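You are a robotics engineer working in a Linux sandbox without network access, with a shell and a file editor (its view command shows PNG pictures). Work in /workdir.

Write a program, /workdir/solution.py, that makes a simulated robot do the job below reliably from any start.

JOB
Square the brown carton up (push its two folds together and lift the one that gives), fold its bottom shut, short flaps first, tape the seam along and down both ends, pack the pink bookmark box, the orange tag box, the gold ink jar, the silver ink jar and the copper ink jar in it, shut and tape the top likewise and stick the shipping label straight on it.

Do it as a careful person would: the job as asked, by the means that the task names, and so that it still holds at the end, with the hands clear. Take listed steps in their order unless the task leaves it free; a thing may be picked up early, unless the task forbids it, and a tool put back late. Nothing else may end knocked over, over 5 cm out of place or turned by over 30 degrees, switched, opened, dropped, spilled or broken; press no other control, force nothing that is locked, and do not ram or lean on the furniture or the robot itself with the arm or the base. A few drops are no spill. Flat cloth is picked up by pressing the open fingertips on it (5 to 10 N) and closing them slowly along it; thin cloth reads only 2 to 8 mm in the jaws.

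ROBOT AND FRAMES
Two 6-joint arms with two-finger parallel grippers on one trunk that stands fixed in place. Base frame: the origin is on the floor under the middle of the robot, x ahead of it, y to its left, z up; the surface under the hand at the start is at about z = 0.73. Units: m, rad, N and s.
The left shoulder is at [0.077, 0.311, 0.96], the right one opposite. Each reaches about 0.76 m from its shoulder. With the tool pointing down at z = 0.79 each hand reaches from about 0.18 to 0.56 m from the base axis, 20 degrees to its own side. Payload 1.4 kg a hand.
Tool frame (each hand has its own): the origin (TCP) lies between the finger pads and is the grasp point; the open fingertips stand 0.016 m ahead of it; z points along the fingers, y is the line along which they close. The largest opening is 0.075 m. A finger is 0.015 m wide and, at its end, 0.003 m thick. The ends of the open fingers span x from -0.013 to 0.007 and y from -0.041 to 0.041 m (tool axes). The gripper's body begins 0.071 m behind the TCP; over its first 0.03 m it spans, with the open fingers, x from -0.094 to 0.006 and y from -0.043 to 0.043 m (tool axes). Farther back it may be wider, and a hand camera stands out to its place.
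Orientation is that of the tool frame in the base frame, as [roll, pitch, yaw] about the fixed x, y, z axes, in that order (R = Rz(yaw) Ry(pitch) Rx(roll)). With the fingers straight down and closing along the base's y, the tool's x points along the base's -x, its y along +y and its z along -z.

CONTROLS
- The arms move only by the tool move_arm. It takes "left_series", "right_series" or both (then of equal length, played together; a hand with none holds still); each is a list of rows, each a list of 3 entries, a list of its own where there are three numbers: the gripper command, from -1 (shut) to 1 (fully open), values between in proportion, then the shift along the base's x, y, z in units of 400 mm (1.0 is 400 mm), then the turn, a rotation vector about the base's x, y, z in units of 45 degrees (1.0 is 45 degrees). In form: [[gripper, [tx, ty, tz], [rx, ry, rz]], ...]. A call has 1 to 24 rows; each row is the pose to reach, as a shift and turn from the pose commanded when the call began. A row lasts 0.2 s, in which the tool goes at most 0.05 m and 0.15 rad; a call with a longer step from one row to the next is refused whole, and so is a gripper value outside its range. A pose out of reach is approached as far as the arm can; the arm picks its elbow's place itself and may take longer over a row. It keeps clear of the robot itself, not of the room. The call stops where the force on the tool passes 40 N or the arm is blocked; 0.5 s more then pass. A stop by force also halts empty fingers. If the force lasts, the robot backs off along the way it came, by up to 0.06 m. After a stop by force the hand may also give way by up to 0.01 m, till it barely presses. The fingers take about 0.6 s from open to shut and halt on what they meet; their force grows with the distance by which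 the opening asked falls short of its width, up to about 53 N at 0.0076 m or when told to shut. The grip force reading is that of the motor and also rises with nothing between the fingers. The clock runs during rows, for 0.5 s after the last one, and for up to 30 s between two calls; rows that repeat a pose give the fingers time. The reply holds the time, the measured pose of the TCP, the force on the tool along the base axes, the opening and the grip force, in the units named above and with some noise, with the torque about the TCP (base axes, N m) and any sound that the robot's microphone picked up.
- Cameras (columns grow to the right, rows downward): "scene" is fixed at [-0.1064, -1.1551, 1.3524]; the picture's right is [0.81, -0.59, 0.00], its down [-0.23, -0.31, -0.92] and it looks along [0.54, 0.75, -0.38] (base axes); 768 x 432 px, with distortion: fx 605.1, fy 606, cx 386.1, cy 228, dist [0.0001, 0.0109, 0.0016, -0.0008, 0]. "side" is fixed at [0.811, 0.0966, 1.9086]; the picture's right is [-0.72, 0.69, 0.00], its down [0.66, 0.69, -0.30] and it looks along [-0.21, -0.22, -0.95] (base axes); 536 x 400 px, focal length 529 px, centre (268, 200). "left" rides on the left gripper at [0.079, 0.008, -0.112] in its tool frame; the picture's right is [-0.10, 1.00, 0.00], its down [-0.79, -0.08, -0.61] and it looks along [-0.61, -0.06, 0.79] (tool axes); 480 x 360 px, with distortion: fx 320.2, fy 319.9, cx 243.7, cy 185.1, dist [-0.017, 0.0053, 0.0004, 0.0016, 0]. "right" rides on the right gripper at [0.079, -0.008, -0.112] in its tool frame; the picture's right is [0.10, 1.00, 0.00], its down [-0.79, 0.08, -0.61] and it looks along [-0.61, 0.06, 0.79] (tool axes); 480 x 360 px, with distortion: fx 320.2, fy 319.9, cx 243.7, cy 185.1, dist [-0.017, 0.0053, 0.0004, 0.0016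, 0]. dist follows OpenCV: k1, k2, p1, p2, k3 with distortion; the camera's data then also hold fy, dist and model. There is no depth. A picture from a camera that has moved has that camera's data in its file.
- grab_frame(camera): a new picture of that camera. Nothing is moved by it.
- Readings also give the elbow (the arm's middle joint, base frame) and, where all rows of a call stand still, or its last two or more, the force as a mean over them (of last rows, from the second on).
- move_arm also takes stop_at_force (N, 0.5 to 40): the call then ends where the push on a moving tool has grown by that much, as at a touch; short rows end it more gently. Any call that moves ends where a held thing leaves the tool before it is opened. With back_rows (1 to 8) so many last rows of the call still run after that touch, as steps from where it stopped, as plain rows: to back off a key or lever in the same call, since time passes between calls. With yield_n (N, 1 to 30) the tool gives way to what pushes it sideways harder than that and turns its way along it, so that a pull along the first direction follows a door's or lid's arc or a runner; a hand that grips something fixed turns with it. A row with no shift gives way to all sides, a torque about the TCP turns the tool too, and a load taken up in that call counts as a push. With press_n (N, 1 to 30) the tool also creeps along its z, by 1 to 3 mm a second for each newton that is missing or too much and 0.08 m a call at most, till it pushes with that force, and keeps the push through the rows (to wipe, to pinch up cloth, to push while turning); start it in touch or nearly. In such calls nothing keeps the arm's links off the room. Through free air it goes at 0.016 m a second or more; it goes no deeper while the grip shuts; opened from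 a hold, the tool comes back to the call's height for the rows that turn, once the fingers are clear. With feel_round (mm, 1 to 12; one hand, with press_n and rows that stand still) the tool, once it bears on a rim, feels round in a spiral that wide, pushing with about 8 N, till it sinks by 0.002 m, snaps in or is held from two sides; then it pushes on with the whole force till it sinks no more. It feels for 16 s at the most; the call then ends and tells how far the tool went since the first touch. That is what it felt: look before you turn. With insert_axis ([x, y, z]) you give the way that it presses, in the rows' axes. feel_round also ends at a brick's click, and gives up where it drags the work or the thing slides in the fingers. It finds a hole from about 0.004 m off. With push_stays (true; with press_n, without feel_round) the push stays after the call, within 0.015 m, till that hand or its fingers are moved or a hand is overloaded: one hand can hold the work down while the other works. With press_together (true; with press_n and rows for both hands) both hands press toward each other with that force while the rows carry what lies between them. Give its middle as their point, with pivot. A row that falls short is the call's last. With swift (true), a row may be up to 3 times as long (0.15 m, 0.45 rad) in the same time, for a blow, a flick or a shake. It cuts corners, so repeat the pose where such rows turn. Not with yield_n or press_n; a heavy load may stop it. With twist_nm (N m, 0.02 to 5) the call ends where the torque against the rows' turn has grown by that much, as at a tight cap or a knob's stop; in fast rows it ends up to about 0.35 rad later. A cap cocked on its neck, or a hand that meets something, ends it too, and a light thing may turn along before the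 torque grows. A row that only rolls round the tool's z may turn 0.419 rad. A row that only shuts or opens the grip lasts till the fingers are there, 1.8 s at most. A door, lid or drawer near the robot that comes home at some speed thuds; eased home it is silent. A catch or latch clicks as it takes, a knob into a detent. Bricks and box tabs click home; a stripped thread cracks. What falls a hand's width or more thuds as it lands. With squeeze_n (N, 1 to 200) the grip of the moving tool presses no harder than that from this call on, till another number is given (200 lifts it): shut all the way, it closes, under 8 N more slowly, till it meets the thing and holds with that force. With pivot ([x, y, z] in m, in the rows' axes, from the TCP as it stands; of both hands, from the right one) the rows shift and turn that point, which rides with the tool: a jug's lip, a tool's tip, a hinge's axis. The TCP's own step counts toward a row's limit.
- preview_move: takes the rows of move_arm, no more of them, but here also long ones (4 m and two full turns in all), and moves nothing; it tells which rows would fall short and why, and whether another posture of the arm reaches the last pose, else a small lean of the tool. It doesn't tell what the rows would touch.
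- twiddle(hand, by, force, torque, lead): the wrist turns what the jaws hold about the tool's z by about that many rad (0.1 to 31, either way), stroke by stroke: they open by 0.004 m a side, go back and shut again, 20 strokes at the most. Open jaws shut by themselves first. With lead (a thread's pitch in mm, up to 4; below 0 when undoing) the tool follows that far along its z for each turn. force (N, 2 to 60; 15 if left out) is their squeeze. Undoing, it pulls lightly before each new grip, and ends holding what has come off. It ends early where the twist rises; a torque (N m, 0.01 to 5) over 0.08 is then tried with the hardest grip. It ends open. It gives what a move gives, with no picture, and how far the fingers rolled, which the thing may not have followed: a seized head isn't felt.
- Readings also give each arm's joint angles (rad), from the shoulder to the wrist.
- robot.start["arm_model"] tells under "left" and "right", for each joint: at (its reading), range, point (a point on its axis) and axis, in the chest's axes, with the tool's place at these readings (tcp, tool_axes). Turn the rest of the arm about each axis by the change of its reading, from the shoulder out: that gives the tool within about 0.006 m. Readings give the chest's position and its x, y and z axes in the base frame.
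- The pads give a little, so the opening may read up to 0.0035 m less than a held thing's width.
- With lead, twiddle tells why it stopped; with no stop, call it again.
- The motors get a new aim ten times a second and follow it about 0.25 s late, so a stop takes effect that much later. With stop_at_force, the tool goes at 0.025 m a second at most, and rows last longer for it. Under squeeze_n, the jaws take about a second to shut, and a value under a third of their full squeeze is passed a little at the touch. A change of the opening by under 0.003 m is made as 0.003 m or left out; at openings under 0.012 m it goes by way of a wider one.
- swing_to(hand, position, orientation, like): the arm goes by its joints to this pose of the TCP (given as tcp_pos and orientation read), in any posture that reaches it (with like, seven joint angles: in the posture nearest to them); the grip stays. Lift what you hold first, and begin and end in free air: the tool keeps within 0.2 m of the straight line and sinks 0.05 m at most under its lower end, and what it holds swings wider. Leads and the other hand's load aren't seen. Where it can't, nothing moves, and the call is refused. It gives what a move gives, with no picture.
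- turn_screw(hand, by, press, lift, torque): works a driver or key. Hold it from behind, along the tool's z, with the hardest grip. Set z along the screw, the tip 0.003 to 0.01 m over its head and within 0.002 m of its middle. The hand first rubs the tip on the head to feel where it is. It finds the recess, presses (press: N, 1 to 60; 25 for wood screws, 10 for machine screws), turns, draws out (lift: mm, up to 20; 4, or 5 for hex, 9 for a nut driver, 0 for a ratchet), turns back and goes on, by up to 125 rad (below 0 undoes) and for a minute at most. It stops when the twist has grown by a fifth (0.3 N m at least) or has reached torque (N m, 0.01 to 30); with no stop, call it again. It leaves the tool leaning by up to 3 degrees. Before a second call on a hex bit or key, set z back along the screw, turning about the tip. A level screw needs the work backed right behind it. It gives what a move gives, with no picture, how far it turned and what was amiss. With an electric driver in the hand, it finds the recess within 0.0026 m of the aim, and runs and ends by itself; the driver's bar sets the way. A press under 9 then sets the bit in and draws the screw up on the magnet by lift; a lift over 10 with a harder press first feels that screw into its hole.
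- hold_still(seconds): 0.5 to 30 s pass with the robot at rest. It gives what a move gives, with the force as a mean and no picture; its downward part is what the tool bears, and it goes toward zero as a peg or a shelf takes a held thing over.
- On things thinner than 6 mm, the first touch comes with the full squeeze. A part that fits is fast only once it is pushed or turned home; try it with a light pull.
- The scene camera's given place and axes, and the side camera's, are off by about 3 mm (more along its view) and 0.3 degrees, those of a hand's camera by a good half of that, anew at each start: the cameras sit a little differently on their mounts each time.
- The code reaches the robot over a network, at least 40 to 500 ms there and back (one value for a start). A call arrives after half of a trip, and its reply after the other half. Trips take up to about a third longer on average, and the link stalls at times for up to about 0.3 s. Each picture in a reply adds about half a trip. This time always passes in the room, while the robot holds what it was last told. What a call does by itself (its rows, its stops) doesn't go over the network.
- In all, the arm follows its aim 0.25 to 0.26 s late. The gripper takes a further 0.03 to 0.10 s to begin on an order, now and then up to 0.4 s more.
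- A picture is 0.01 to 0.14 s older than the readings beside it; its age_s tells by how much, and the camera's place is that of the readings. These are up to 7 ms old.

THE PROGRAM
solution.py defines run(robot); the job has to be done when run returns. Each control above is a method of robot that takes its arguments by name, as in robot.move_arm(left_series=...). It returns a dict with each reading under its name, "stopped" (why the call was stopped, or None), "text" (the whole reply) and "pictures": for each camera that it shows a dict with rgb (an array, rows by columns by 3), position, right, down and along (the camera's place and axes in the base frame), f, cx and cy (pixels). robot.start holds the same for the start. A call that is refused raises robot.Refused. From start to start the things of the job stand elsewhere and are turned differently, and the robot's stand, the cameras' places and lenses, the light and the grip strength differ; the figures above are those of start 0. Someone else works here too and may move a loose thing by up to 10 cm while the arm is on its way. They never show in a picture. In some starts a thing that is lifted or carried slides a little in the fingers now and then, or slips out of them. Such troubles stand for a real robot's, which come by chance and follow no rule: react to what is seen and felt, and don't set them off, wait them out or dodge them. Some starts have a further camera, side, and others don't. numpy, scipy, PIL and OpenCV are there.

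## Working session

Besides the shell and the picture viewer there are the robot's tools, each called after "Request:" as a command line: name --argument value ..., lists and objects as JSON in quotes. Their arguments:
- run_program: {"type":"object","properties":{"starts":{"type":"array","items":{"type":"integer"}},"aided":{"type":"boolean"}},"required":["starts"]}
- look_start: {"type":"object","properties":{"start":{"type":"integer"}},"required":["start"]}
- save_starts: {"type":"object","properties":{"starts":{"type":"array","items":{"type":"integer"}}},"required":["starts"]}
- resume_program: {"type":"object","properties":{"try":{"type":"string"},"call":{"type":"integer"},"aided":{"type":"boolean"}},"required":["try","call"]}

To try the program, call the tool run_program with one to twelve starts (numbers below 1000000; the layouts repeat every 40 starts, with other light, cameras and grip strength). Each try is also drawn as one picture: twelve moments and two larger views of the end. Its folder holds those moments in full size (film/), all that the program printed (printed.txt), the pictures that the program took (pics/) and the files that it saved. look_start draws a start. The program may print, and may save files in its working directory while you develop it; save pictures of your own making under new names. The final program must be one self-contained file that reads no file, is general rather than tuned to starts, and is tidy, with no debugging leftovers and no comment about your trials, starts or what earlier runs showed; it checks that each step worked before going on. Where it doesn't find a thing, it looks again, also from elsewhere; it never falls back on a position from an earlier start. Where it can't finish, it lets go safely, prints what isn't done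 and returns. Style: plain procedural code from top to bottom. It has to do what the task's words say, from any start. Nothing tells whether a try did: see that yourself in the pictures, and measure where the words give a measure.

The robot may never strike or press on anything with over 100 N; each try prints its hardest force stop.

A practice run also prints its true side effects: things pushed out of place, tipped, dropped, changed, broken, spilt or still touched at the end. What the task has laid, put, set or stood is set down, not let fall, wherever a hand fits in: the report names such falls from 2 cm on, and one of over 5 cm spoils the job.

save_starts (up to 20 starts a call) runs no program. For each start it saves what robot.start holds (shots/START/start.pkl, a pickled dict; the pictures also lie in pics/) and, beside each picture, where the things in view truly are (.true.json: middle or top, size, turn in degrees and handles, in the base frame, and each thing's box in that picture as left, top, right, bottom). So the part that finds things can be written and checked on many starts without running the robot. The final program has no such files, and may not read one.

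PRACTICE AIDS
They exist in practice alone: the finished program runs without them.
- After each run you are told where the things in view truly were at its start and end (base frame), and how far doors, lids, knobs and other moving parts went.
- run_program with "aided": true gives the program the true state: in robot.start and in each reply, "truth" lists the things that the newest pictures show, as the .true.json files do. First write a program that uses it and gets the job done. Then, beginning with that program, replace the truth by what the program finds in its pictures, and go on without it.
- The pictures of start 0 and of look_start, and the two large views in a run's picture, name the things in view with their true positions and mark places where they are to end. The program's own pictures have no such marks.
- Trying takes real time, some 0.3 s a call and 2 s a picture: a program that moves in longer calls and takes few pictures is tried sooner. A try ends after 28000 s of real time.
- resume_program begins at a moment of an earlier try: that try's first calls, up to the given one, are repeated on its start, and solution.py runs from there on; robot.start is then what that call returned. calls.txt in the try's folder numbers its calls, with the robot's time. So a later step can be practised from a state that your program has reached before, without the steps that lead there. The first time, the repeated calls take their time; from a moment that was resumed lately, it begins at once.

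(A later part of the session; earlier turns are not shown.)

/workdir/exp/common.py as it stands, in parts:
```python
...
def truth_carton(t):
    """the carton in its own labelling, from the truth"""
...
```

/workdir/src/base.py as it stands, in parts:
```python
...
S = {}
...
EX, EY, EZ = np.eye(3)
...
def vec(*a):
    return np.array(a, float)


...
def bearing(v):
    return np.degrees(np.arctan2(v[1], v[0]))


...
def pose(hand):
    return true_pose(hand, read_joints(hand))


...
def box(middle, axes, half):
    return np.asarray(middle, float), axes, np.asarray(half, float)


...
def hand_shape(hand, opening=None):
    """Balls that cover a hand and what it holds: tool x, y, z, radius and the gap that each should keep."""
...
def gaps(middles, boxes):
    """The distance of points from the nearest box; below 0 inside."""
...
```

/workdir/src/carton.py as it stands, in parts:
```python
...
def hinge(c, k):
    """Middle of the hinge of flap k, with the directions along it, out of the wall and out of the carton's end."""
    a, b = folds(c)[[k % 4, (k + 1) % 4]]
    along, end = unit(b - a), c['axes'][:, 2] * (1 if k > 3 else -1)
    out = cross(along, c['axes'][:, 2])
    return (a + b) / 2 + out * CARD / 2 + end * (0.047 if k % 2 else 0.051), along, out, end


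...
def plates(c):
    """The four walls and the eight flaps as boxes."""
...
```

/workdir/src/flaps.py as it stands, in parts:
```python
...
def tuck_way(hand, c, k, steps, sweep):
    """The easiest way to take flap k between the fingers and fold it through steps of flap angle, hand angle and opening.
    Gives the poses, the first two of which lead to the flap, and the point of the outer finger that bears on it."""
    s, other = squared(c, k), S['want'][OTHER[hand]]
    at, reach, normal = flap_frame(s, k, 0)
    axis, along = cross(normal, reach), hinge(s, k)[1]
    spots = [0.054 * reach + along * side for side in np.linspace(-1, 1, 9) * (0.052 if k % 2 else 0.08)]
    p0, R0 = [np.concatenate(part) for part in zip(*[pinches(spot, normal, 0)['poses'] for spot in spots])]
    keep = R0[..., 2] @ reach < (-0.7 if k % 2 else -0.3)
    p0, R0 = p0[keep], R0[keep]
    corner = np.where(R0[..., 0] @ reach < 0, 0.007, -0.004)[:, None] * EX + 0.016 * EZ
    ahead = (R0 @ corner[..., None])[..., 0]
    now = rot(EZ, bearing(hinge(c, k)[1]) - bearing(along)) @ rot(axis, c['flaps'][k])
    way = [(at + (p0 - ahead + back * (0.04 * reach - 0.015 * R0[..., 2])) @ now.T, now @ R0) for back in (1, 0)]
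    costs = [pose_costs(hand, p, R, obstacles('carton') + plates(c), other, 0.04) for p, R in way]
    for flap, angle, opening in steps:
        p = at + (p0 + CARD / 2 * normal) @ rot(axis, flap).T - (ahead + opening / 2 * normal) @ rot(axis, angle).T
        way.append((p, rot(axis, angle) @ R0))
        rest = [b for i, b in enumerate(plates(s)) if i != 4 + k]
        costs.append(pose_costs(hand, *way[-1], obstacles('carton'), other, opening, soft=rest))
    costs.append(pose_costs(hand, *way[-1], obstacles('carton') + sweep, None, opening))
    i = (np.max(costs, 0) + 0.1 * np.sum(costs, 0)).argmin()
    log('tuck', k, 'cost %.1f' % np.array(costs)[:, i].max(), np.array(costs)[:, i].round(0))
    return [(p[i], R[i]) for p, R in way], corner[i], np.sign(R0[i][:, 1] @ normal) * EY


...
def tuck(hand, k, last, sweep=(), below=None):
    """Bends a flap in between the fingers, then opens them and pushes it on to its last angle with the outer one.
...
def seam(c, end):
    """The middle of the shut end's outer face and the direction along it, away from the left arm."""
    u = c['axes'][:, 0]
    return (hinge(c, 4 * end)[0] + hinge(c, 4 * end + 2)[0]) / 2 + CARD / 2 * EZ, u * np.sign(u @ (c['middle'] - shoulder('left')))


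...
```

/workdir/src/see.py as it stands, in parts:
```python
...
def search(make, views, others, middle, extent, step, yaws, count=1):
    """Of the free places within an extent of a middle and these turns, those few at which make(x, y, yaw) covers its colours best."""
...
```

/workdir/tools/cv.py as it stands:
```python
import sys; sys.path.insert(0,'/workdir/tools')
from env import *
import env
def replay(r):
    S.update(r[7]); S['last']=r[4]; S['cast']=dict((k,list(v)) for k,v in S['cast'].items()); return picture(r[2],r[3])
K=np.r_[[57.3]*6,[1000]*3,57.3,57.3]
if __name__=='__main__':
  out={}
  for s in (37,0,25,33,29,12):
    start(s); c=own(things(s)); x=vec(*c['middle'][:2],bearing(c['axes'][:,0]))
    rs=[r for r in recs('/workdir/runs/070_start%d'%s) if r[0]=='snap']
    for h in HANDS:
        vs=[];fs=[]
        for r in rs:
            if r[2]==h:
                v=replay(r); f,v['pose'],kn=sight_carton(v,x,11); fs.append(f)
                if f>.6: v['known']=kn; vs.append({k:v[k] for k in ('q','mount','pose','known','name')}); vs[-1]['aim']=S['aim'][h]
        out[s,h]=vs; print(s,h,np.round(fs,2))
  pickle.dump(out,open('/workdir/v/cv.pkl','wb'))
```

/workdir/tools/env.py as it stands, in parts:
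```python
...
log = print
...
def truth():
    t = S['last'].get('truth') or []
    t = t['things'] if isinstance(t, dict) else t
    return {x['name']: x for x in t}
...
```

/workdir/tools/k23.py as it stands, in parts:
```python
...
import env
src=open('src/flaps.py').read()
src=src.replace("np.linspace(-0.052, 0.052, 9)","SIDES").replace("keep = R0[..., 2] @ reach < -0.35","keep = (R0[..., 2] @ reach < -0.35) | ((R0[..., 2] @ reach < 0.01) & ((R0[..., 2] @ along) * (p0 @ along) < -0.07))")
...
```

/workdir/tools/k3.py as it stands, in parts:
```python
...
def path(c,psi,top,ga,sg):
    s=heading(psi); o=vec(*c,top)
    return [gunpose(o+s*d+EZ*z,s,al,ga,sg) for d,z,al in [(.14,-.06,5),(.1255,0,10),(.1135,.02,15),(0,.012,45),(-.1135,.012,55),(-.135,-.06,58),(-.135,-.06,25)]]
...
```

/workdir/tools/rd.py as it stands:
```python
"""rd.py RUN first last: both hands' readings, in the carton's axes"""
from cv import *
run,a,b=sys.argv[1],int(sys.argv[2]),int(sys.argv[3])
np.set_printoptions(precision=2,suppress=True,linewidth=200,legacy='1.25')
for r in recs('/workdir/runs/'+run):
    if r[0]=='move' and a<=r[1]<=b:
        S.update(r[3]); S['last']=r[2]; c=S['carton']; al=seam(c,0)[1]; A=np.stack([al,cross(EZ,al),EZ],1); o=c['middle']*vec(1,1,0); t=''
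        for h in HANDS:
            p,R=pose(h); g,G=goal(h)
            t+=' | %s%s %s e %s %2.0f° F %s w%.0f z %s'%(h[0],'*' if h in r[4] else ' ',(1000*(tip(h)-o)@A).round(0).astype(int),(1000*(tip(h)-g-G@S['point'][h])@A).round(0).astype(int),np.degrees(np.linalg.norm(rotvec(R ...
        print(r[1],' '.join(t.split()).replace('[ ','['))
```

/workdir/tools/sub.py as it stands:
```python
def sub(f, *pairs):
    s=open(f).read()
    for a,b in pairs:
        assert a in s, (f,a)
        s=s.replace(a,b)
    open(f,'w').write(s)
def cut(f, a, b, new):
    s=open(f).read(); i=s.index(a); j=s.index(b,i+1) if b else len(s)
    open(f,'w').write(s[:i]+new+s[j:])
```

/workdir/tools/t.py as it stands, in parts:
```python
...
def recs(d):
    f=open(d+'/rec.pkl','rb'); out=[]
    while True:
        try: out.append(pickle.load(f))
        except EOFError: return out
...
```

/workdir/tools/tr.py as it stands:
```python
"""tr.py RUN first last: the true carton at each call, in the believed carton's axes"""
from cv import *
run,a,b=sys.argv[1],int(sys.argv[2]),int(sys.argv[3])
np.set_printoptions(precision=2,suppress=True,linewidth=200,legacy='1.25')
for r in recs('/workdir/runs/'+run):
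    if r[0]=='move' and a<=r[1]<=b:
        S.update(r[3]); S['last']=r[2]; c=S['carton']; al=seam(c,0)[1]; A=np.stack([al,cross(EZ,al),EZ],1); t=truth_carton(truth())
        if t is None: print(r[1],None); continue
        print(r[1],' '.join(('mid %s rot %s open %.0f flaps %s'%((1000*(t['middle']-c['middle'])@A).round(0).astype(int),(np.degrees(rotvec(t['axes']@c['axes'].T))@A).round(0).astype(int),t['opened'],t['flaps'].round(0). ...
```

```bash
cd /workdir && grep -n "def hand_shape" -A62 src/base.py; cd tools; python3 rd.py 130_start466 247 250 | cut -c1-200;  python3 tr.py 130_start466 247 252 | cut -c1-170; grep -n "tuck 0\|tuck 2" ../runs/127_start414/log.txt
```

```text
378:def hand_shape(hand, opening=None):
379-    """Balls that cover a hand and what it holds: tool x, y, z, radius and the gap that each should keep."""
380-    half = ((S['grip'][hand] + 1) * 0.0375 if opening is None else opening) / 2
381-    balls = []
382-    for d in np.arange(0.012, 0.088, 0.005):
383-        thick = 0.002 + 0.176 * d + 0.18 * max(0, d - 0.025)
384-        balls += [[x, y, 0.016 - d, 0, 0.13 * d] for x in (0.007, -0.004 - 0.9 * d) for y in (-half - thick, half + thick)]
385-    balls += [[0.002 - 0.45 * d, side * (half + 0.36 * d - 0.012), 0.016 - d, 0.01, 0.008] for d in (0.05, 0.072) for side in (-1, 1)]
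386-    balls += [[x, y, -0.086, 0.016, 0.012] for x in (-0.08, -0.056, -0.032, -0.008) for y in (-0.03, 0, 0.03)]
387-    balls += [[0.079, 0, -0.115, 0.02, 0.012], [0.05, 0, -0.125, 0.01, 0.012], [0.02, 0, -0.13, 0.012, 0.012]]
388-    balls += [[-0.044, 0, z, 0.036, 0.015] for z in (-0.125, -0.166, -0.2)]
389-    return np.vstack([balls, np.c_[S['held'][hand], np.full(len(S['held'][hand]), 0.012)]])
390-
391-
392-def arm_balls(hand, q, shape):
393-    """The middles of the balls of a hand and its arm at joint readings q, with their radii and gaps."""
394-    p, R = true_pose(hand, q)
395-    q = q + S['fault'][hand][:6]
396-    elbow, wrist = links(hand, q)[:2]
397-    link = turns(2, q[..., 0]) @ turns(1, q[..., 1] + q[..., 2] + q[..., 3] - np.pi / 2)
398-    motor = [wrist + link @ vec(x, 0, z) for x, z in ((0.074, 0.052), (0.074, 0.084), (0.035, 0.03))]
399-    arm = np.stack(motor + [wrist + (elbow - wrist) * t for t in (0, 0.25, 0.5, 0.75, 1)] + [elbow + (shoulder(hand) - elbow) * t for t in (0.2, 0.4)], -2)
400-    middles = np.concatenate([p[..., None, :] + shape[:, :3] @ R.swapaxes(-1, -2), arm], -2)
401-    return middles, np.r_[shape[:, 3], [0.033] * 3, [0.045] * 4, [0.06, 0.06, 0.05]], np.r_[shape[:, 4], [0.02] * 10]
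402-
403-
404-def gaps(middles, boxes):
405-    """The distance of points from the nearest box; below 0 inside."""
406-    flat = middles.reshape(-1, 3).astype(np.float32)
407-    best = np.full(len(flat), np.inf, np.float32)
408-    for middle, axes, half in boxes:
409-        d = np.abs(flat @ axes.astype(np.float32) - (middle @ axes).astype(np.float32)) - half.astype(np.float32)
410-        outside = np.maximum(d, 0)
411-        best = np.minimum(best, np.sqrt(np.einsum('ij,ij->i', outside, outside)) + np.minimum(np.maximum(np.maximum(d[:, 0], d[:, 1]), d[:, 2]), 0))
412-    return best.reshape(middles.shape[:-1])
413-
414-
415-def apart(middles, hand, q):
416-    """The distance of points from an arm that stands at q."""
417-    others, radii, _ = arm_balls(hand, q, hand_shape(hand))
418-    keep = np.r_[np.arange(0, 64, 7), np.arange(64, len(radii))]
419-    d = np.sqrt(np.maximum((middles ** 2).sum(-1)[..., None] - 2 * middles @ others[keep].T + (others[keep] ** 2).sum(-1), 0))
420-    return (d - np.maximum(radii[keep], 0.012)).min(-1)
421-
422-
423-def crowding(hand, q, other):
424-    """The least distance from the axis of one hand to that of the other arm; the robot stops where it falls to about 0.12."""
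425-    lines = []
426-    for h, angles in ((hand, q), (OTHER[hand], other)):
427-        elbow, wrist, p, R = links(h, angles)
428-        lines.append([np.stack([p, p + R @ vec(-0.044, 0, -0.086), p + R @ vec(-0.044, 0, -0.166)], -2)[..., None, :],
429-                      np.stack([elbow + (end - elbow) * t for end in (wrist, shoulder(h)) for t in np.arange(0, 0.9, 0.2)], -2)[..., None, :, :]])
430-    return np.minimum(*[np.linalg.norm(a[0] - b[1], axis=-1).min((-2, -1)) for a, b in (lines, lines[::-1])])
431-
432-
433-def give(hand, p, R, force):
434-    """About how far the soft wrist gives when the tool pushes with a force."""
435-    lever = p - links(hand, joints(hand, p, R))[1]
436-    return np.linalg.norm(np.cross(lever, force), axis=-1) * np.linalg.norm(lever, axis=-1) / STIFF[3]
437-
438-
439-def tool_axes():
440-    """Orientations of the tool all over the lower half of the sphere."""
247 | l* [-78 80 967] e [0 4 -1] 1° F [0 0 2] w40 z [0.9 0. -0.4] | r [67 -19 897] e [-2 -2 -1] 1° F [0 2 3] w15 z [-0. 0.4 -0.9]
248 | l* [-78 81 968] e [0 5 0] 1° F [-1 -1 2] w3 z [0.9 0. -0.4] | r [67 -19 898] e [-1 -2 -1] 1° F [-1 1 2] w15 z [-0. 0.4 -0.9]
249 | l* [-75 15 953] e [3 -7 22] 9° F [-4 -1 14] w4 z [0.9 0.4 -0.1] | r [69 -27 897] e [0 -9 -2] 2° F [-1 -1 2] w15 z [-0. 0.4 -0.9]
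250 | l [-75 11 954] e [2 -10 23] 9° F [-4 -1 13] w4 z [0.9 0.3 -0.1] | r* [72 -21 928] e [3 -3 -1] 1° F [-1 0 -2] w15 z [-0. 0.4 -0.9]
247 mid [ 2 3 -1] rot [0 0 3] open 87 flaps [ 0 99 1 92 0 0 0 0]  rx [-0.  -0.9 -0.4] lx [-0.4  0.  -0.9]
248 mid [ 2 5 -1] rot [0 0 1] open 89 flaps [ 1 99 1 92 0 0 0 0]  rx [-0.  -0.9 -0.4] lx [-0.4  0.  -0.9]
249 mid [ 3 -1 8] rot [7 0 2] open 87 flaps [ 52 107 1 92 0 0 0 0]  rx [-0.  -0.9 -0.4] lx [-0.3  0.8 -0.5]
250 mid [ 4 -4 9] rot [8 0 2] open 87 flaps [53 93 1 92 0 0 0 0]  rx [-0.  -0.9 -0.4] lx [-0.3  0.8 -0.5]
251 mid [ 3 -4 9] rot [8 0 1] open 87 flaps [53 92 1 92 0 0 0 0]  rx [-0.  -0.9 -0.4] lx [-0.3  0.8 -0.5]
252 mid [ 6 -18 -1] rot [0 0 9] open 88 flaps [60 89 0 92 0 0 0 0]  rx [-0.  -0.9 -0.4] lx [-0.4  0.8 -0.4]
357:tuck 0 cost 0.0 [0. 0. 0. 0. 0. 0. 0. 0. 0. 0. 0. 0. 0.]
407:tuck 2 cost 106.8 [107.   4.   4.   0.   0.   0.   0.   0.   0.   0.   0.   0.   0.]
487:tuck 0 cost 774.9 [530. 775. 775. 541. 249.  22.  10.   4.   2.   4. 101. 296.   0.]
517:tuck 0 cost 6.1 [0. 0. 0. 0. 0. 1. 1. 0. 1. 3. 1. 6. 0.]
640:tuck 0 cost 3.1 [0. 0. 0. 0. 0. 3. 2. 2. 2. 1. 2. 2. 0.]
762:tuck 0 cost 3.1 [0. 0. 0. 0. 0. 3. 1. 1. 2. 1. 2. 1. 0.]
893:tuck 0 cost 3.1 [0. 0. 0. 0. 0. 1. 1. 1. 1. 3. 1. 2. 0.]
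```

```bash
cd /workdir && grep -n "^def pose_costs" -A32 src/base.py; cat tools/rr.py; cat tools/tr.py; grep -n "^def plates" -A22 src/carton.py; sed -n 350,380p runs/127_start414/log.txt | cut -c1-150
```

```text
448:def pose_costs(hand, p, R, boxes, other=None, opening=None, soft=()):
449-    """What speaks against each of many tool poses: joints near their ends, boxes and the other arm too near.
450-    The fingers' ends may touch the soft boxes."""
451-    q = joints(hand, p, R)
452-    free = slack(q)
453-    cost, ok = np.full(len(q), np.inf), free > 0.08
454-    if ok.any():
455-        middles, radii, gap = arm_balls(hand, q[ok], hand_shape(hand, opening))
456-        d = gaps(middles, boxes)
457-        if len(soft):
458-            d[:, 12:] = np.minimum(d[:, 12:], gaps(middles[:, 12:], soft) + 0.003)
459-        wrist = np.linalg.norm((middles[:, -7] - shoulder(hand))[:, :2], axis=1)
460-        cost[ok] = (np.maximum(0.45 - free[ok], 0) / 0.25) ** 2 + (np.maximum(0.16 - wrist, 0) / 0.03) ** 2
461-        cost[ok] += (np.maximum(0.16 - np.linalg.norm(middles[:, 64:86] - shoulder(hand), axis=-1).min(-1), 0) / 0.02) ** 2
462-        if other is not None:
463-            d = np.minimum(d, apart(middles, OTHER[hand], other) - 0.01)
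464-            cost[ok] += (np.maximum(0.16 - crowding(hand, q[ok], other), 0) / 0.01) ** 2
465-        clear = ((d - radii) / gap).min(-1)
466-        cost[ok] += (np.maximum(1.3 - clear, 0) / 0.6) ** 2 + (np.maximum(0.5 - clear, 0) / 0.12) ** 2
467-    return cost
468-
469-
470-def touches(at, into, **more):
471-    """A stage at which the shut fingertips meet a surface."""
472-    return dict(poses=touching(at, tool_axes(), into), opening=0, **more)
473-
474-
475-def pinches(at, normal, opening, **more):
476-    """A stage at which the fingers close along a normal."""
477-    first = frame(cross(normal, vec(0.3, 0.2, 1)), normal)[:, [1, 0, 2]] * vec(-1, 1, 1)
478-    R = np.array([rot(normal, a) @ first * flip for a in range(0, 360, 5) for flip in (vec(1, 1, 1), vec(-1, -1, 1))])
479-    return dict(poses=(np.tile(at, (len(R), 1)), R), opening=opening, **more)
480-
import sys
sys.path.insert(0,'tools')
from env import *
def state(run,n):
    for r in recs('/workdir/runs/'+run):
        if r[0]=='move' and r[1]<=n: S.update(r[3]); S['last']=r[2]
        if r[0]=='snap' and r[1]<=n: S.update(r[7]); S['last']=r[4]
"""tr.py RUN first last: the true carton at each call, in the believed carton's axes"""
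from cv import *
run,a,b=sys.argv[1],int(sys.argv[2]),int(sys.argv[3])
np.set_printoptions(precision=2,suppress=True,linewidth=200,legacy='1.25')
for r in recs('/workdir/runs/'+run):
    if r[0]=='move' and a<=r[1]<=b:
        S.update(r[3]); S['last']=r[2]; c=S['carton']; al=seam(c,0)[1]; A=np.stack([al,cross(EZ,al),EZ],1); t=truth_carton(truth())
        if t is None: print(r[1],None); continue
        print(r[1],' '.join(('mid %s rot %s open %.0f flaps %s'%((1000*(t['middle']-c['middle'])@A).round(0).astype(int),(np.degrees(rotvec(t['axes']@c['axes'].T))@A).round(0).astype(int),t['opened'],t['flaps'].round(0).astype(int))).split()), ' rx',(pose('right')[1][:,0]@A).round(1),'lx',(pose('left')[1][:,0]@A).round(1))
35:def plates(c):
36-    """The four walls and the eight flaps as boxes."""
37-    walls, flaps = [], []
38-    for k in range(8):
39-        at, along, out, end = hinge(c, k)
40-        _, reach, normal = flap_frame(c, k)
41-        half = (WIDE if k % 2 else LONG) / 2
42-        flaps.append(box(at + reach * FLAP / 2, np.stack([along, reach, normal], 1), [half - 0.003, FLAP / 2, CARD / 2]))
43-        if k < 4:
44-            walls.append(box(at - end * ((at - c['middle']) @ end), np.stack([along, end, out], 1), [half, TALL / 2, CARD / 2]))
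45-    return walls + flaps
46-
47-
48-def moved(c, turn=np.eye(3), about=None, by=0):
49-    about = c['middle'] if about is None else about
50-    return dict(c, middle=about + turn @ (c['middle'] - about) + by, axes=turn @ c['axes'])
51-
52-
53-def reopened(c, opened):
54-    """The lying carton opened to another angle, the wall on the table staying where it is."""
55-    s = dict(c, opened=float(opened))
56-    return moved(s, by=folds(c)[0] - folds(s)[0])
57-
  #216 r [ 468. -253.  895.] e [-3.  3. -3.] F [-3.  1.  1.] w26.2/0 
  #217 r [ 469. -255.  896.] e [-2.  2. -3.] F [-1.  1.  0.] w26.2/0 
  #218 r [ 469. -255.  896.] e [-2.  2. -3.] F [-1.  2.  0.] w26.2/0 
  #219 r [ 467. -253.  898.] e [-4.  3. -0.] F [-4.  2.  1.] w15.7/0 
  #220 r [ 468. -256.  898.] e [-3.  0. -1.] F [-5.  2.  2.] w15.7/0 
  #221 r [ 468. -256.  897.] e [-3.  1. -2.] F [-2.  0.  3.] w15.7/0 
  see #222 0 ['sc'] found 0.80 [ 444. -197.  857.] yaw -50 open 90 [ 2. 98.  1. 88. -0.  0.  1. -0.] ERR [-4. -4.  1.] rot [ 0.  0. -3.] open 2 flaps 
tuck 0 cost 0.0 [0. 0. 0. 0. 0. 0. 0. 0. 0. 0. 0. 0. 0.]
travel left 0.002 [0.068 0.021]
  #223 l [ 437.  -82. 1011.] e [-4. -2. -2.] F [ 0. -0.  2.] w39.9/0 
  #224 l [ 444.  -76. 1012.] e [ 3.  4. -1.] F [-2.  2. -0.] w39.9/0 
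  #225 l [454. -86. 967.] e [ 3.  4. -1.] F [0. 1. 2.] w39.9/0 
  #226 l [455. -86. 968.] e [ 4.  4. -0.] F [-2.  1.  3.] w2.8/36 
  #227 l [ 407. -132.  955.] e [-3. -7. 25.] F [-3.  2. 15.] w4.2/34 
  #228 r [ 469. -257.  927.] e [-1. -0. -2.] F [-0.  0. -2.] w15.7/0 
  #229 r [ 478. -252. 1007.] e [2. 3. 1.] F [-5.  0. -3.] w15.7/0 
  #230 l [ 409. -117.  923.] e [-4.  2. -6.] F [-1.  1.  4.] w12.6/3 
  #231 l [ 414. -115.  921.] e [ 1.  4. -7.] F [-1.  1.  5.] w12.6/3 
  #232 l [ 411. -117.  922.] e [-2.  2. -6.] F [-1.  2.  4.] w12.6/2 
  #233 l [ 415. -114.  921.] e [ 2.  6. -5.] F [1. 1. 3.] w18.9/2 
  #234 l [ 413. -115.  921.] e [ 0.  4. -5.] F [1. 0. 4.] w18.9/3 
  #235 l [ 413. -116.  922.] e [ 0.  4. -5.] F [0. 2. 2.] w18.9/2 
  #236 l [ 415. -113.  917.] e [ 3.  7. -7.] F [1. 1. 3.] w27.3/2 
  #237 l [ 410. -119.  918.] e [-2.  1. -6.] F [1. 1. 1.] w27.3/1 
  #238 l [ 410. -119.  918.] e [-2.  1. -6.] F [1. 2. 2.] w27.3/1 
  #239 l [ 412. -114.  910.] e [  0.   7. -13.] F [1. 0. 1.] w35.0/0 
  #240 l [ 407. -119.  909.] e [ -5.   2. -13.] F [0. 0. 1.] w35.0/0 
  #241 l [ 406. -119.  910.] e [ -5.   1. -12.] F [ 2. -1. -0.] w35.3/0 
  #242 l [ 406. -116.  902.] e [ -4.   6. -11.] F [ 2. -3.  1.] w35.3/0 
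  #243 l [ 405. -117.  902.] e [ -5.   4. -12.] F [ 1. -1. -0.] w35.3/0 
  #244 l [ 406. -117.  903.] e [ -5.   4. -11.] F [ 0. -0. -0.] w35.3/0 
```

```bash
cd /workdir/tools && cat > tk.py <<'EOF'
from cv import *
import glob,re,os
np.set_printoptions(precision=2,suppress=True,linewidth=200,legacy='1.25')
rows=[]
for run in sorted(sum([glob.glob('/workdir/runs/%d_start*'%b) for b in map(int,sys.argv[1:])],[])):
    L=open(run+'/log.txt').read().split('\n')
    want=[]
    for i,l in enumerate(L):
        m=re.match(r'tuck ([0246]) cost (\S+)',l)
        if m:
            moves=[x for x in L[i+1:i+12] if re.match(r'\s+#\d+ l',x)]
            for j,x in enumerate(moves):
                if re.search(r'w[2-4]\.\d/3\d',x) and j+1<len(moves):
                    want.append((int(re.search(r'#(\d+)',x).group(1)),int(re.search(r'#(\d+)',moves[j+1]).group(1)),int(m.group(1)),moves[j+1])); break
    R={r[1]:r for r in recs(run) if r[0]=='move'}
    for n0,n,k,l in want:
        if n not in R or n0 not in R: continue
        r=R[n0]; S.update(r[3]); S['last']=r[2]; c=S['carton']; at,al,out,end=hinge(c,k); al=seam(c,0)[1]
        p,Rm=pose('left'); 
        r=R[n]; S.update(r[3]); S['last']=r[2]; t=truth_carton(truth())
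        if t is None or t['flaps'][k]<20: continue
        e=re.search(r'e (\[.*?\]) F (\[.*?\])',l)
        rows.append((round(float(Rm[:,2]@al),1),int(1000*(p-at)@al),k,round(float(Rm[:,0]@al),1),int(t['flaps'][k]),' '.join(e.group(1).split()),' '.join(e.group(2).split()),os.path.basename(run),n))
for r in sorted(rows): 
    if r[0]>0.65 or r[4]<50 or (r[2] in (0,2) and r[4]<60): print(*r)
import collections
print(collections.Counter((r[0]) for r in rows))
EOF
python3 tk.py 124 127 130 2>&1 | tail -60
```

```text
0.9 -92 2 -0.3 67 [ 1. 4. -3.] [0. 2. 7.] 124_start412 257
0.9 -92 2 -0.3 67 [-2. 2. -3.] [ 0. -1. 7.] 130_start465 247
0.9 -92 4 -0.4 53 [-1. 1. 2.] [-4. 8. 11.] 124_start409 714
0.9 -92 4 -0.4 53 [-3. -1. 0.] [-3. 6. 10.] 130_start457 589
0.9 -92 4 -0.4 54 [-1. 1. 0.] [-4. 6. 10.] 130_start466 958
0.9 -92 4 -0.4 56 [-3. 1. -3.] [-1. 3. 7.] 127_start418 719
0.9 -92 4 -0.4 56 [-5. -3. 0.] [-1. 2. 7.] 130_start461 694
0.9 -92 4 -0.4 57 [-1. 1. -1.] [-2. 2. 6.] 130_start443 690
0.9 -92 4 -0.4 57 [-2. 0. -2.] [-0. 4. 7.] 124_start412 741
0.9 -91 0 -0.4 52 [-3. -5. 17.] [-4. 4. 12.] 130_start471 384
0.9 -91 0 -0.4 67 [-3. -0. -4.] [ 1. -3. 7.] 127_start422 260
0.9 -91 0 -0.4 67 [-4. -3. -3.] [ 0. -1. 6.] 127_start418 222
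0.9 -91 0 -0.4 67 [-5. -6. -1.] [ 2. -2. 6.] 124_start409 227
0.9 -91 0 -0.4 67 [-6. -3. -3.] [-2. -2. 7.] 130_start468 233
0.9 -91 0 -0.4 68 [-2. -1. -2.] [ 1. -2. 5.] 130_start467 232
0.9 -91 0 -0.4 68 [-4. -2. -3.] [ 1. -2. 6.] 127_start419 224
0.9 -91 0 -0.3 67 [-1. -2. 0.] [ 2. -2. 6.] 124_start408 230
0.9 -91 0 -0.3 67 [-4. -4. -2.] [ 0. -2. 6.] 127_start429 220
0.9 -91 2 -0.4 48 [-2. -5. 30.] [-8. 5. 17.] 127_start414 268
0.9 -91 2 -0.4 66 [ 1. 4. -4.] [1. 1. 6.] 127_start419 254
0.9 -91 2 -0.4 67 [ 2. 4. -5.] [0. 0. 7.] 130_start464 277
0.9 -91 2 -0.4 68 [ 2. 4. -4.] [0. 1. 8.] 127_start421 301
0.9 -91 4 -0.4 53 [-1. -1. 2.] [-2. 5. 8.] 130_start465 650
0.9 -91 4 -0.4 53 [-1. -1. 4.] [-3. 8. 10.] 124_start408 670
0.9 -91 4 -0.4 53 [-3. -2. -0.] [-3. 6. 9.] 127_start415 763
0.9 -91 4 -0.4 54 [-2. -3. 2.] [-3. 4. 8.] 124_start410 708
0.9 -91 4 -0.4 54 [-3. -3. 2.] [-4. 5. 8.] 124_start404 697
0.9 -91 4 -0.4 57 [-5. -2. -3.] [-3. 3. 7.] 130_start464 751
0.9 -91 6 -0.5 56 [ 0. 4. -6.] [ 0. -0. 6.] 130_start457 614
0.9 -91 6 -0.4 56 [-0. 3. -3.] [ 2. -1. 7.] 130_start465 682
0.9 -90 0 -0.4 67 [-3. -2. -4.] [-0. -2. 7.] 130_start464 247
0.9 -90 2 -0.4 67 [ 1. 3. -2.] [ 1. -0. 7.] 124_start409 252
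0.9 -90 2 -0.4 67 [ 3. 3. -4.] [ 3. -1. 5.] 124_start405 394
0.9 -90 4 -0.4 53 [-0. -2. 2.] [-3. 5. 8.] 124_start405 826
0.9 -90 4 -0.4 56 [-3. -3. -0.] [-0. 2. 7.] 127_start416 709
0.9 -90 4 -0.4 56 [-5. -1. -1.] [-2. 0. 7.] 130_start468 605
0.9 -90 6 -0.5 55 [ 3. 4. -3.] [2. 0. 7.] 130_start464 781
0.9 -90 6 -0.5 56 [ 1. 4. -1.] [1. 1. 6.] 124_start404 729
0.9 -90 6 -0.4 56 [ 1. 2. -2.] [ 2. -1. 7.] 130_start466 984
0.9 -90 6 -0.3 55 [ 1. 1. -1.] [ 2. -3. 7.] 124_start409 743
0.9 -89 2 -0.5 66 [ 4. 2. -3.] [ 2. -2. 6.] 130_start468 262
0.9 -89 2 -0.5 67 [ 3. 3. -2.] [ 2. -1. 7.] 124_start407 251
0.9 -89 2 -0.5 68 [ 3. 5. -4.] [2. 1. 6.] 130_start443 264
0.9 -89 2 -0.4 67 [ 3. 4. -2.] [2. 0. 6.] 124_start408 261
0.9 -89 2 -0.4 67 [ 5. 5. -2.] [1. 1. 7.] 127_start416 291
0.9 -89 2 -0.3 67 [ 3. 4. -1.] [ 1. -1. 7.] 130_start460 232
0.9 -89 6 -0.5 55 [ 2. 4. -2.] [ 3. -2. 7.] 127_start419 753
0.9 -89 6 -0.5 56 [ 3. 3. -1.] [1. 0. 8.] 124_start408 697
0.9 -88 2 -0.5 68 [ 2. 4. -4.] [0. 0. 6.] 130_start467 266
0.9 -88 6 -0.5 54 [ 5. 2. -1.] [ 3. -2. 5.] 130_start461 722
0.9 -88 6 -0.5 56 [ 3. 4. -1.] [ 2. -1. 7.] 130_start467 701
0.9 -88 6 -0.5 56 [ 4. 3. -0.] [0. 1. 7.] 124_start411 918
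0.9 -72 6 -0.3 55 [ 1. 3. -3.] [ 1. -2. 7.] 124_start410 739
0.9 -70 6 -0.3 55 [ 3. 4. -2.] [-0. 1. 8.] 127_start415 788
1.0 -95 0 -0.3 67 [ 0. -0. -2.] [ 2. -2. 6.] 127_start421 270
1.0 -93 0 -0.3 68 [-2. -1. -2.] [ 0. -1. 6.] 130_start443 234
1.0 -92 0 -0.3 53 [-4. -6. 18.] [-2. 4. 12.] 127_start414 593
1.0 -92 0 -0.3 68 [-2. -2. -3.] [ 0. -0. 7.] 124_start405 367
1.0 -90 0 -0.3 49 [ -9. -15. 27.] [-4. 4. 14.] 127_start414 344
Counter({0.9: 87, 0.8: 8, 1.0: 5, 0.7: 3})
```

```bash
cd /workdir/tools && cat > tk.py <<'EOF'
from cv import *
import glob,re,os
np.set_printoptions(precision=2,suppress=True,linewidth=200,legacy='1.25')
rows=[]
for run in sorted(sum([glob.glob('/workdir/runs/%d_start*'%b) for b in map(int,sys.argv[1:])],[])):
    L=open(run+'/log.txt').read().split('\n')
    want=[]
    for i,l in enumerate(L):
        m=re.match(r'tuck ([02]) cost (\S+)',l)
        if m:
            moves=[x for x in L[i+1:i+12] if re.match(r'\s+#\d+ l',x)]
            for j,x in enumerate(moves):
                if re.search(r'w[2-4]\.\d/3\d',x) and j+1<len(moves):
                    want.append((int(re.search(r'#(\d+)',x).group(1)),int(re.search(r'#(\d+)',moves[j+1]).group(1)),int(m.group(1)),moves[j+1])); break
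    R={r[1]:r for r in recs(run) if r[0]=='move'}
    for n0,n,k,l in want:
        if n not in R or n0 not in R: continue
        r=R[n0]; S.update(r[3]); S['last']=r[2]; t0=truth_carton(truth()); c=S['carton']
        if t0 is None or t0['flaps'][2-k]>20: continue
        at,al,out,end=hinge(t0,k); al=seam(t0,0)[1]
        p,Rm=pose('left'); pr=pose('right')[0]
        r=R[n]; S.update(r[3]); S['last']=r[2]; t=truth_carton(truth())
        if t is None or t['flaps'][k]<20: continue
        p1,R1=pose('left'); sh=hand_shape('left',0.003); B=p1+sh[:,:3]@R1.T
        P=plates(t); g=[int(1000*(gaps(B[12:],[P[i]])-sh[12:,3]).min()) for i in (4+2-k,5,7,1,3)]
        e=re.search(r'e (\[.*?\]) F (\[.*?\])',l)
        rows.append((int(t['flaps'][k]),'x',int(1000*(p-at)@al),'h',int(1000*(p-at)@end),'z',(Rm[:,2]@np.stack([al,out,end],1)).round(2),'open',int(t0['opened']),int(t['opened']),t0['flaps'][:4].round().astype(int),g,'yaw',int(bearing(al)),' '.join(e.group(1).split()),os.path.basename(run),n))
for r in sorted(rows,key=lambda r:r[0]): print(*r)
EOF
python3 tk.py 124 127 130 2>&1 | tail -60
```

```text
51 x -94 h 68 z [ 0.92  0.   -0.38] open 88 87 [  2 101   1  92] [10, 145, 27, 207, 25] yaw -48 [-4. -7. 20.] 127_start415 289
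52 x -92 h 69 z [ 0.92  0.01 -0.38] open 88 87 [ 1 94  0 91] [11, 143, 29, 205, 27] yaw -47 [-2. -6. 24.] 124_start405 232
52 x -91 h 67 z [ 0.93  0.01 -0.38] open 88 87 [ 2 99  0 94] [12, 147, 28, 205, 26] yaw -48 [-3. -7. 25.] 127_start414 227
52 x -94 h 69 z [ 0.92 -0.02 -0.38] open 87 87 [ 1 97 -1 92] [14, 148, 30, 208, 28] yaw -47 [-3. -5. 25.] 130_start454 238
52 x -97 h 67 z [ 0.92  0.01 -0.38] open 88 87 [  2 100   0  92] [17, 153, 28, 211, 26] yaw -48 [-4. -5. 22.] 130_start465 216
52 x -94 h 68 z [ 0.92  0.   -0.39] open 88 87 [ 1 99  1 92] [15, 149, 27, 208, 25] yaw -46 [-3. -6. 22.] 130_start466 249
52 x -88 h 69 z [ 0.92  0.02 -0.39] open 88 88 [ 0 99  0 93] [9, 148, 31, 203, 29] yaw -47 [-3. -5. 17.] 130_start471 384
63 x -96 h 64 z [ 0.92  0.   -0.39] open 88 87 [ 3 94 -1 94] [16, 135, 19, 206, 17] yaw -45 [-1. 2. 2.] 130_start460 209
67 x -89 h 67 z [ 0.94 -0.01 -0.33] open 88 88 [ 2 94  0 92] [7, 129, 14, 201, 12] yaw -41 [ 0. -1. -2.] 124_start404 230
67 x -91 h 68 z [ 0.93  0.07 -0.35] open 91 91 [11 92 -1 91] [11, 133, 17, 205, 15] yaw -66 [-3. -1. -0.] 124_start405 329
67 x -100 h 66 z [ 0.94 -0.02 -0.34] open 87 87 [-2 91 -1 92] [16, 137, 16, 210, 14] yaw -42 [-3. -0. -2.] 124_start407 227
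67 x -92 h 68 z [ 0.95  0.02 -0.32] open 88 89 [ 1 95  0 94] [13, 134, 17, 205, 15] yaw -45 [-1. -2. 0.] 124_start408 230
67 x -94 h 67 z [ 0.92  0.01 -0.4 ] open 89 89 [-1 97 -1 92] [15, 137, 17, 207, 15] yaw -46 [-5. -6. -1.] 124_start409 227
67 x -95 h 65 z [ 0.94 -0.02 -0.34] open 88 88 [-1 92  0 92] [14, 134, 16, 207, 14] yaw -41 [-1. -0. -2.] 124_start412 227
67 x -90 h 68 z [ 0.92  0.01 -0.38] open 88 88 [ 2 94 -1 92] [6, 130, 15, 202, 13] yaw -46 [-3. -2. -3.] 127_start416 261
67 x -94 h 69 z [ 0.93  0.   -0.37] open 90 89 [ -1 101   0  92] [12, 139, 16, 207, 14] yaw -49 [-4. -3. -3.] 127_start418 222
67 x -98 h 66 z [ 0.95  0.01 -0.31] open 88 88 [ 2 92  0 92] [17, 136, 15, 209, 13] yaw -46 [ 0. -0. -2.] 127_start421 270
67 x -88 h 68 z [ 0.93  0.   -0.37] open 89 89 [ 0 97  1 93] [7, 131, 13, 201, 11] yaw -49 [-3. -0. -4.] 127_start422 260
67 x -92 h 70 z [ 0.94  0.01 -0.34] open 87 88 [ 1 97 -1 93] [9, 132, 15, 203, 13] yaw -53 [-4. -4. -2.] 127_start429 220
67 x -97 h 66 z [ 0.95  0.01 -0.32] open 87 87 [-2 96  1 93] [13, 135, 15, 207, 13] yaw -46 [-2. -1. -3.] 127_start430 280
67 x -92 h 66 z [ 0.94  0.01 -0.35] open 88 89 [-1 97 -1 92] [10, 133, 13, 203, 11] yaw -54 [-3. 1. -5.] 130_start457 213
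67 x -103 h 65 z [ 0.95  0.02 -0.32] open 87 87 [ 0 97  1 93] [21, 142, 15, 213, 14] yaw -47 [-4. -2. -4.] 130_start461 235
67 x -88 h 68 z [ 0.92 -0.   -0.39] open 88 88 [ 1 97  0 92] [5, 130, 14, 200, 11] yaw -46 [-3. -2. -4.] 130_start464 247
67 x -96 h 69 z [ 0.94  0.01 -0.35] open 87 87 [-1 96  1 93] [9, 136, 16, 206, 14] yaw -54 [-6. -3. -3.] 130_start468 233
68 x -93 h 57 z [ 0.95  0.15 -0.26] open 92 92 [30 80 -1 91] [21, 137, 15, 211, 13] yaw -47 [-2. -2. -3.] 124_start405 367
68 x -93 h 67 z [ 0.92  0.02 -0.39] open 90 90 [ 1 98 -1 92] [11, 136, 15, 206, 12] yaw -49 [-2. 1. -4.] 124_start410 267
68 x -96 h 70 z [ 0.92  0.01 -0.39] open 89 89 [-1 96 -1 95] [9, 137, 16, 208, 14] yaw -47 [-4. -2. -3.] 127_start419 224
68 x -92 h 67 z [ 0.95  0.   -0.3 ] open 88 89 [ 2 96  1 94] [13, 135, 14, 206, 12] yaw -46 [-2. -1. -2.] 130_start443 234
68 x -92 h 66 z [ 0.93  0.09 -0.36] open 92 91 [12 95  0 92] [17, 137, 15, 209, 13] yaw -67 [-3. 0. -3.] 130_start466 353
68 x -91 h 69 z [ 0.92  0.   -0.38] open 89 89 [-1 94  0 92] [7, 131, 15, 203, 13] yaw -48 [-2. -1. -2.] 130_start467 232
```

```bash
cd /workdir && python3 - <<'EOF'
exec(open('tools/sub.py').read())
sub('src/flaps.py',
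 ("keep = R0[..., 2] @ reach < (-0.7 if k % 2 else -0.3)","keep = R0[..., 2] @ reach < (-0.7 if k % 2 else -0.2)"),
 ("""    for flap, angle, opening in steps:
        p = at""","""    # The gripper's body has to pass the end of the opposite long flap with room to spare.
    rest = [box(middle, axes, half + 0.018 * EX * (k % 2 == 0 and i == 4 + (k ^ 2))) for i, (middle, axes, half) in enumerate(plates(s)) if i != 4 + k]
    for flap, angle, opening in steps:
        p = at"""),
 ("""        rest = [b for i, b in enumerate(plates(s)) if i != 4 + k]
""",""))
EOF
cd tools && cat > tk2.py <<'EOF'
from cv import *
import glob,re,os
np.set_printoptions(precision=2,suppress=True,linewidth=200,legacy='1.25')
class Stop(Exception): pass
import cv
G=tuck.__globals__
got={}
def fake(hand,near,start): got['p']=start; raise Stop
G['take_flap']=fake
lines=[]
G['log']=lambda *a: lines.append(' '.join(str(x) for x in a))
for run in sorted(sum([glob.glob('/workdir/runs/%s*'%b) for b in sys.argv[1:]],[])):
    L=open(run+'/log.txt').read().split('\n')
    R=[r for r in recs(run)]
    for i,l in enumerate(L):
        m=re.match(r'tuck ([0246]) cost (\S+)',l)
        if m and len(l.split('[')[1].split())>10:
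            n=int(re.search(r'#(\d+)',[x for x in L[i+1:i+12] if re.match(r'\s+#\d+ l',x)][0]).group(1)); k=int(m.group(1))
            r=[r for r in R if r[0]=='move' and r[1]==n][0]; S.update(r[3]); S['last']=r[2]
            try: tuck('left',k,86)
            except Stop: pass
            p,Rm=got['p']; at,al,out,end=hinge(S['carton'],k); al=seam(S['carton'],0)[1]
            print(os.path.basename(run),k,'old',m.group(2),'new',lines[-1].split()[3],'x',int(1000*(p-at)@al),'z',(Rm[:,2]@np.stack([al,out,end],1)).round(2),'corner',int(1000*(p+Rm@vec(-0.094,0,-0.071)-at)@al))
EOF
time python3 tk2.py 130_start47 130_start46 130_start45 2>&1 | tail -60
```

```text
130_start454 0 old 0.0 new 0.5 x -94 z [ 0.98  0.   -0.22] corner -142
130_start454 2 old 0.1 new 0.7 x -91 z [ 0.91 -0.04 -0.41] corner -118
130_start454 4 old 0.3 new 2.6 x -93 z [ 0.95  0.   -0.31] corner -131
130_start454 6 old 0.0 new 0.0 x -88 z [ 0.79 -0.02 -0.62] corner -86
130_start457 0 old 0.0 new 0.5 x -93 z [ 0.96 -0.   -0.27] corner -137
130_start457 2 old 0.0 new 0.0 x -90 z [ 0.86 -0.   -0.51] corner -103
130_start457 4 old 0.3 new 2.0 x -93 z [ 0.96  0.01 -0.26] corner -137
130_start457 6 old 0.0 new 0.0 x -90 z [ 0.86 -0.   -0.51] corner -103
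130_start460 0 old 0.9 new 1.8 x -93 z [ 0.97  0.01 -0.24] corner -140
130_start460 2 old 4.1 new 4.1 x -92 z [ 0.94 -0.05 -0.33] corner -128
130_start460 4 old 1.1 new 11.5 x -92 z [ 0.93  0.01 -0.38] corner -122
130_start460 6 old 0.0 new 0.0 x -87 z [ 0.74 -0.01 -0.67] corner -76
130_start461 0 old 0.0 new 0.4 x -93 z [ 0.97 -0.   -0.23] corner -141
130_start461 2 old 0.0 new 0.4 x -91 z [ 0.92 -0.03 -0.4 ] corner -119
130_start461 4 old 0.0 new 1.2 x -93 z [ 0.95  0.03 -0.31] corner -131
130_start461 6 old 0.0 new 0.0 x -90 z [ 0.88 -0.01 -0.48] corner -108
130_start463 0 old 0.0 new 0.7 x -94 z [ 0.98 -0.01 -0.21] corner -143
130_start463 2 old 0.0 new 0.1 x -90 z [ 0.89 -0.02 -0.46] corner -110
130_start463 4 old 1.1 new 9.4 x -93 z [ 0.95  0.01 -0.3 ] corner -132
130_start463 6 old 0.0 new 0.0 x -90 z [ 0.88 -0.01 -0.47] corner -109
130_start464 0 old 0.0 new 0.5 x -94 z [ 0.97  0.01 -0.23] corner -142
130_start464 2 old 0.0 new 0.5 x -90 z [ 0.88 -0.03 -0.47] corner -108
130_start464 4 old 0.3 new 4.7 x -92 z [ 0.95  0.02 -0.32] corner -130
130_start464 6 old 0.0 new 0.0 x -90 z [ 0.88  0.01 -0.48] corner -108
130_start465 0 old 0.0 new 0.6 x -94 z [ 0.98  0.01 -0.21] corner -143
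130_start465 2 old 0.2 new 1.7 x -92 z [ 0.95 -0.03 -0.32] corner -130
130_start465 4 old 0.1 new 1.6 x -92 z [ 0.95  0.01 -0.32] corner -130
130_start465 6 old 0.0 new 0.0 x -91 z [ 0.91 -0.01 -0.42] corner -117
130_start466 0 old 0.3 new 0.7 x -94 z [ 0.97  0.   -0.23] corner -141
130_start466 0 old 0.0 new 1.3 x -93 z [ 0.96  0.05 -0.28] corner -134
130_start466 2 old 0.0 new 0.0 x -89 z [ 0.85 -0.01 -0.53] corner -100
130_start466 4 old 0.9 new 10.5 x -92 z [ 0.95  0.01 -0.32] corner -130
130_start466 6 old 0.0 new 0.0 x -91 z [ 0.91 -0.02 -0.41] corner -118
130_start467 0 old 0.0 new 0.6 x -94 z [ 0.98 -0.   -0.22] corner -142
130_start467 2 old 0.0 new 0.1 x -90 z [ 0.89 -0.02 -0.46] corner -110
130_start467 4 old 0.2 new 1.8 x -93 z [ 0.96  0.01 -0.3 ] corner -133
130_start467 6 old 0.0 new 0.0 x -89 z [ 0.85  0.   -0.53] corner -99
130_start468 0 old 0.0 new 1.0 x -93 z [ 0.96 -0.   -0.28] corner -135
130_start468 2 old 0.0 new 0.0 x -90 z [ 0.86 -0.04 -0.51] corner -102
130_start468 4 old 0.3 new 0.5 x -94 z [ 0.98 -0.   -0.22] corner -142
130_start468 6 old 0.0 new 0.0 x -89 z [ 0.84  0.01 -0.54] corner -98
130_start471 0 old 0.0 new 0.5 x -94 z [ 0.97  0.   -0.22] corner -142
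real	0m11.699s
user	0m10.265s
sys	0m0.698s
```

```bash
cd /workdir/tools && python3 tr.py 127_start414 342 345 | cut -c1-170; python3 rd.py 127_start414 343 344 | cut -c1-200; python3 tr.py 127_start414 591 594 | cut -c1-170; python3 rd.py 127_start414 592 593 | cut -c1-200; python3 tr.py 130_start471 402 470 | cut -c1-120 | awk 'NR%4==0'; grep -n "TROUBLE\|^STEP" ../runs/130_start471/log.txt
```

```text
342 mid [ 0 3 -2] rot [-1 0 0] open 89 flaps [ 25 85 41 94 -16 0 2 0]  rx [-0.8 -0.3 -0.4] lx [-0.3  0.4 -0.9]
343 mid [-1 3 -2] rot [-1 0 0] open 89 flaps [ 27 85 41 94 -16 0 2 0]  rx [-0.8 -0.3 -0.4] lx [-0.3  0.4 -0.9]
344 mid [ 9 -14 12] rot [ 6 -3 -1] open 90 flaps [ 50 87 43 94 -17 0 2 0]  rx [-0.8 -0.3 -0.4] lx [-0.2  0.8 -0.5]
345 mid [ 6 -13 -2] rot [-1 0 4] open 90 flaps [ 64 88 43 94 -17 0 2 0]  rx [-0.8 -0.3 -0.4] lx [-0.3  0.8 -0.4]
343 | l* [-74 51 964] e [2 0 2] 1° F [0 0 1] w3 z [1. 0.1 -0.3] | r [121 -228 990] e [2 -1 0] 1° F [-1 -2 0] w0 z [0.4 0.2 -0.9]
344 | l* [-72 5 958] e [5 -17 27] 9° F [-6 -1 14] w4 z [1. 0.2 -0. ] | r [121 -228 990] e [2 -1 0] 1° F [-1 -1 -1] w0 z [0.4 0.2 -0.9]
591 mid [ 0 2 -2] rot [-1 0 0] open 88 flaps [ 31 88 52 93 -20 0 1 1]  rx [-0.5  0.6  0.6] lx [-0.3  0.5 -0.8]
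592 mid [ 0 4 -1] rot [ 0 0 -1] open 88 flaps [ 35 88 52 93 -20 0 1 1]  rx [-0.5  0.6  0.6] lx [-0.3  0.5 -0.8]
593 mid [ 4 -3 2] rot [2 0 1] open 89 flaps [ 53 88 60 93 -20 0 1 1]  rx [-0.5  0.6  0.6] lx [-0.3  0.9 -0.4]
594 mid [ 4 1 -2] rot [-1 0 4] open 90 flaps [ 64 89 78 93 -20 0 1 1]  rx [-0.5  0.6  0.6] lx [-0.3  0.8 -0.4]
592 | l* [-75 44 960] e [1 1 3] 0° F [1 0 2] w3 z [1. 0.2 -0.2] | r [141 1 909] e [3 0 3] 0° F [-4 -1 0] w0 z [-0.3 0.6 -0.8]
593 | l* [-74 14 949] e [1 -7 18] 5° F [-4 1 12] w5 z [1. 0.3 -0.1] | r [141 1 909] e [3 0 3] 0° F [-3 -1 0] w0 z [-0.3 0.6 -0.8]
408 mid [ 14 -47 5] rot [ 5 -7 8] open 88 flaps [ 27 88 1 100 -1 0 0 0]  rx [-0.6  0.6  0.5] lx [-0.4  0.2 -0.9]
412 mid [ -78 -146 -49] rot [ 35 -13 -40] open 92 flaps [24 78 3 92 -1 0 0 1]  rx [-0.7  0.5  0.5] lx [-0.4  0.2 -0.9]
417 mid [ -78 -146 -49] rot [ 35 -13 -40] open 92 flaps [24 78 2 92 -1 0 0 0]  rx [-0.8 -0.4 -0.4] lx [-0.5 -0.8 -0.4]
424 mid [ -78 -146 -49] rot [ 35 -13 -40] open 92 flaps [23 78 2 92 -1 0 0 0]  rx [0.9 0.1 0.5] lx [-0.5  0.8 -0.4]
430 mid [ -79 -147 -49] rot [ 34 -13 -40] open 92 flaps [23 78 2 92 -1 0 0 0]  rx [ 0.5 -0.4  0.8] lx [-0.5  0.8 -0.4]
434 mid [ -79 -147 -49] rot [ 34 -13 -41] open 92 flaps [23 78 2 92 -1 0 0 0]  rx [-0.4 -0.9 -0.3] lx [-0.5 -0.8 -0.4]
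439 mid [ -79 -147 -49] rot [ 34 -13 -40] open 92 flaps [23 78 2 92 -1 0 0 0]  rx [-0.8 -0.3 -0.4] lx [-0.5  0.8 -0.4]
448 mid [ -79 -147 -49] rot [ 34 -13 -40] open 92 flaps [23 78 2 92 -1 0 0 0]  rx [0.9 0.1 0.5] lx [-0.5  0.8 -0.4]
452 mid [ -79 -147 -49] rot [ 34 -13 -40] open 92 flaps [23 78 2 92 -1 0 0 0]  rx [ 0.6 -0.3  0.7] lx [-0.5  0.8 -0.4]
456 mid [ -79 -148 -49] rot [ 34 -13 -40] open 92 flaps [23 78 2 92 -1 0 0 0]  rx [ 0.8 -0.6  0.1] lx [-0.5 -0.8 -0.4]
464 mid [ -79 -148 -49] rot [ 34 -13 -40] open 92 flaps [23 78 2 92 -1 0 0 0]  rx [0.9 0.1 0.5] lx [-0.5  0.8 -0.4]
470 mid [ -79 -148 -50] rot [ 34 -13 -40] open 92 flaps [23 78 2 92 -1 0 0 1]  rx [ 0.6 -0.3  0.7] lx [-0.5  0.8 -0.4]
1:STEP finding the things None 0.0
174:TROUBLE 95 the silver ink jar is not to be found
184:STEP finding the things 102 247.8
309:STEP squaring the carton up 170 383.7
507:STEP standing it on its top 263 545.9
551:STEP shutting and taping the bottom 294 632.8
687:TROUBLE 406 the carton is not as it should be
698:STEP shutting and taping the bottom 414 851.3
720:TROUBLE 427 the carton is not as it should be
731:STEP shutting and taping the bottom 435 915.3
751:TROUBLE 447 the carton is not as it should be
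762:STEP shutting and taping the bottom 455 977.5
782:TROUBLE 467 the carton is not as it should be
793:STEP shutting and taping the bottom 475 1040.5
813:TROUBLE 487 the carton is not as it should be
824:STEP shutting and taping the bottom 495 1103.4
844:TROUBLE 507 the carton is not as it should be
```

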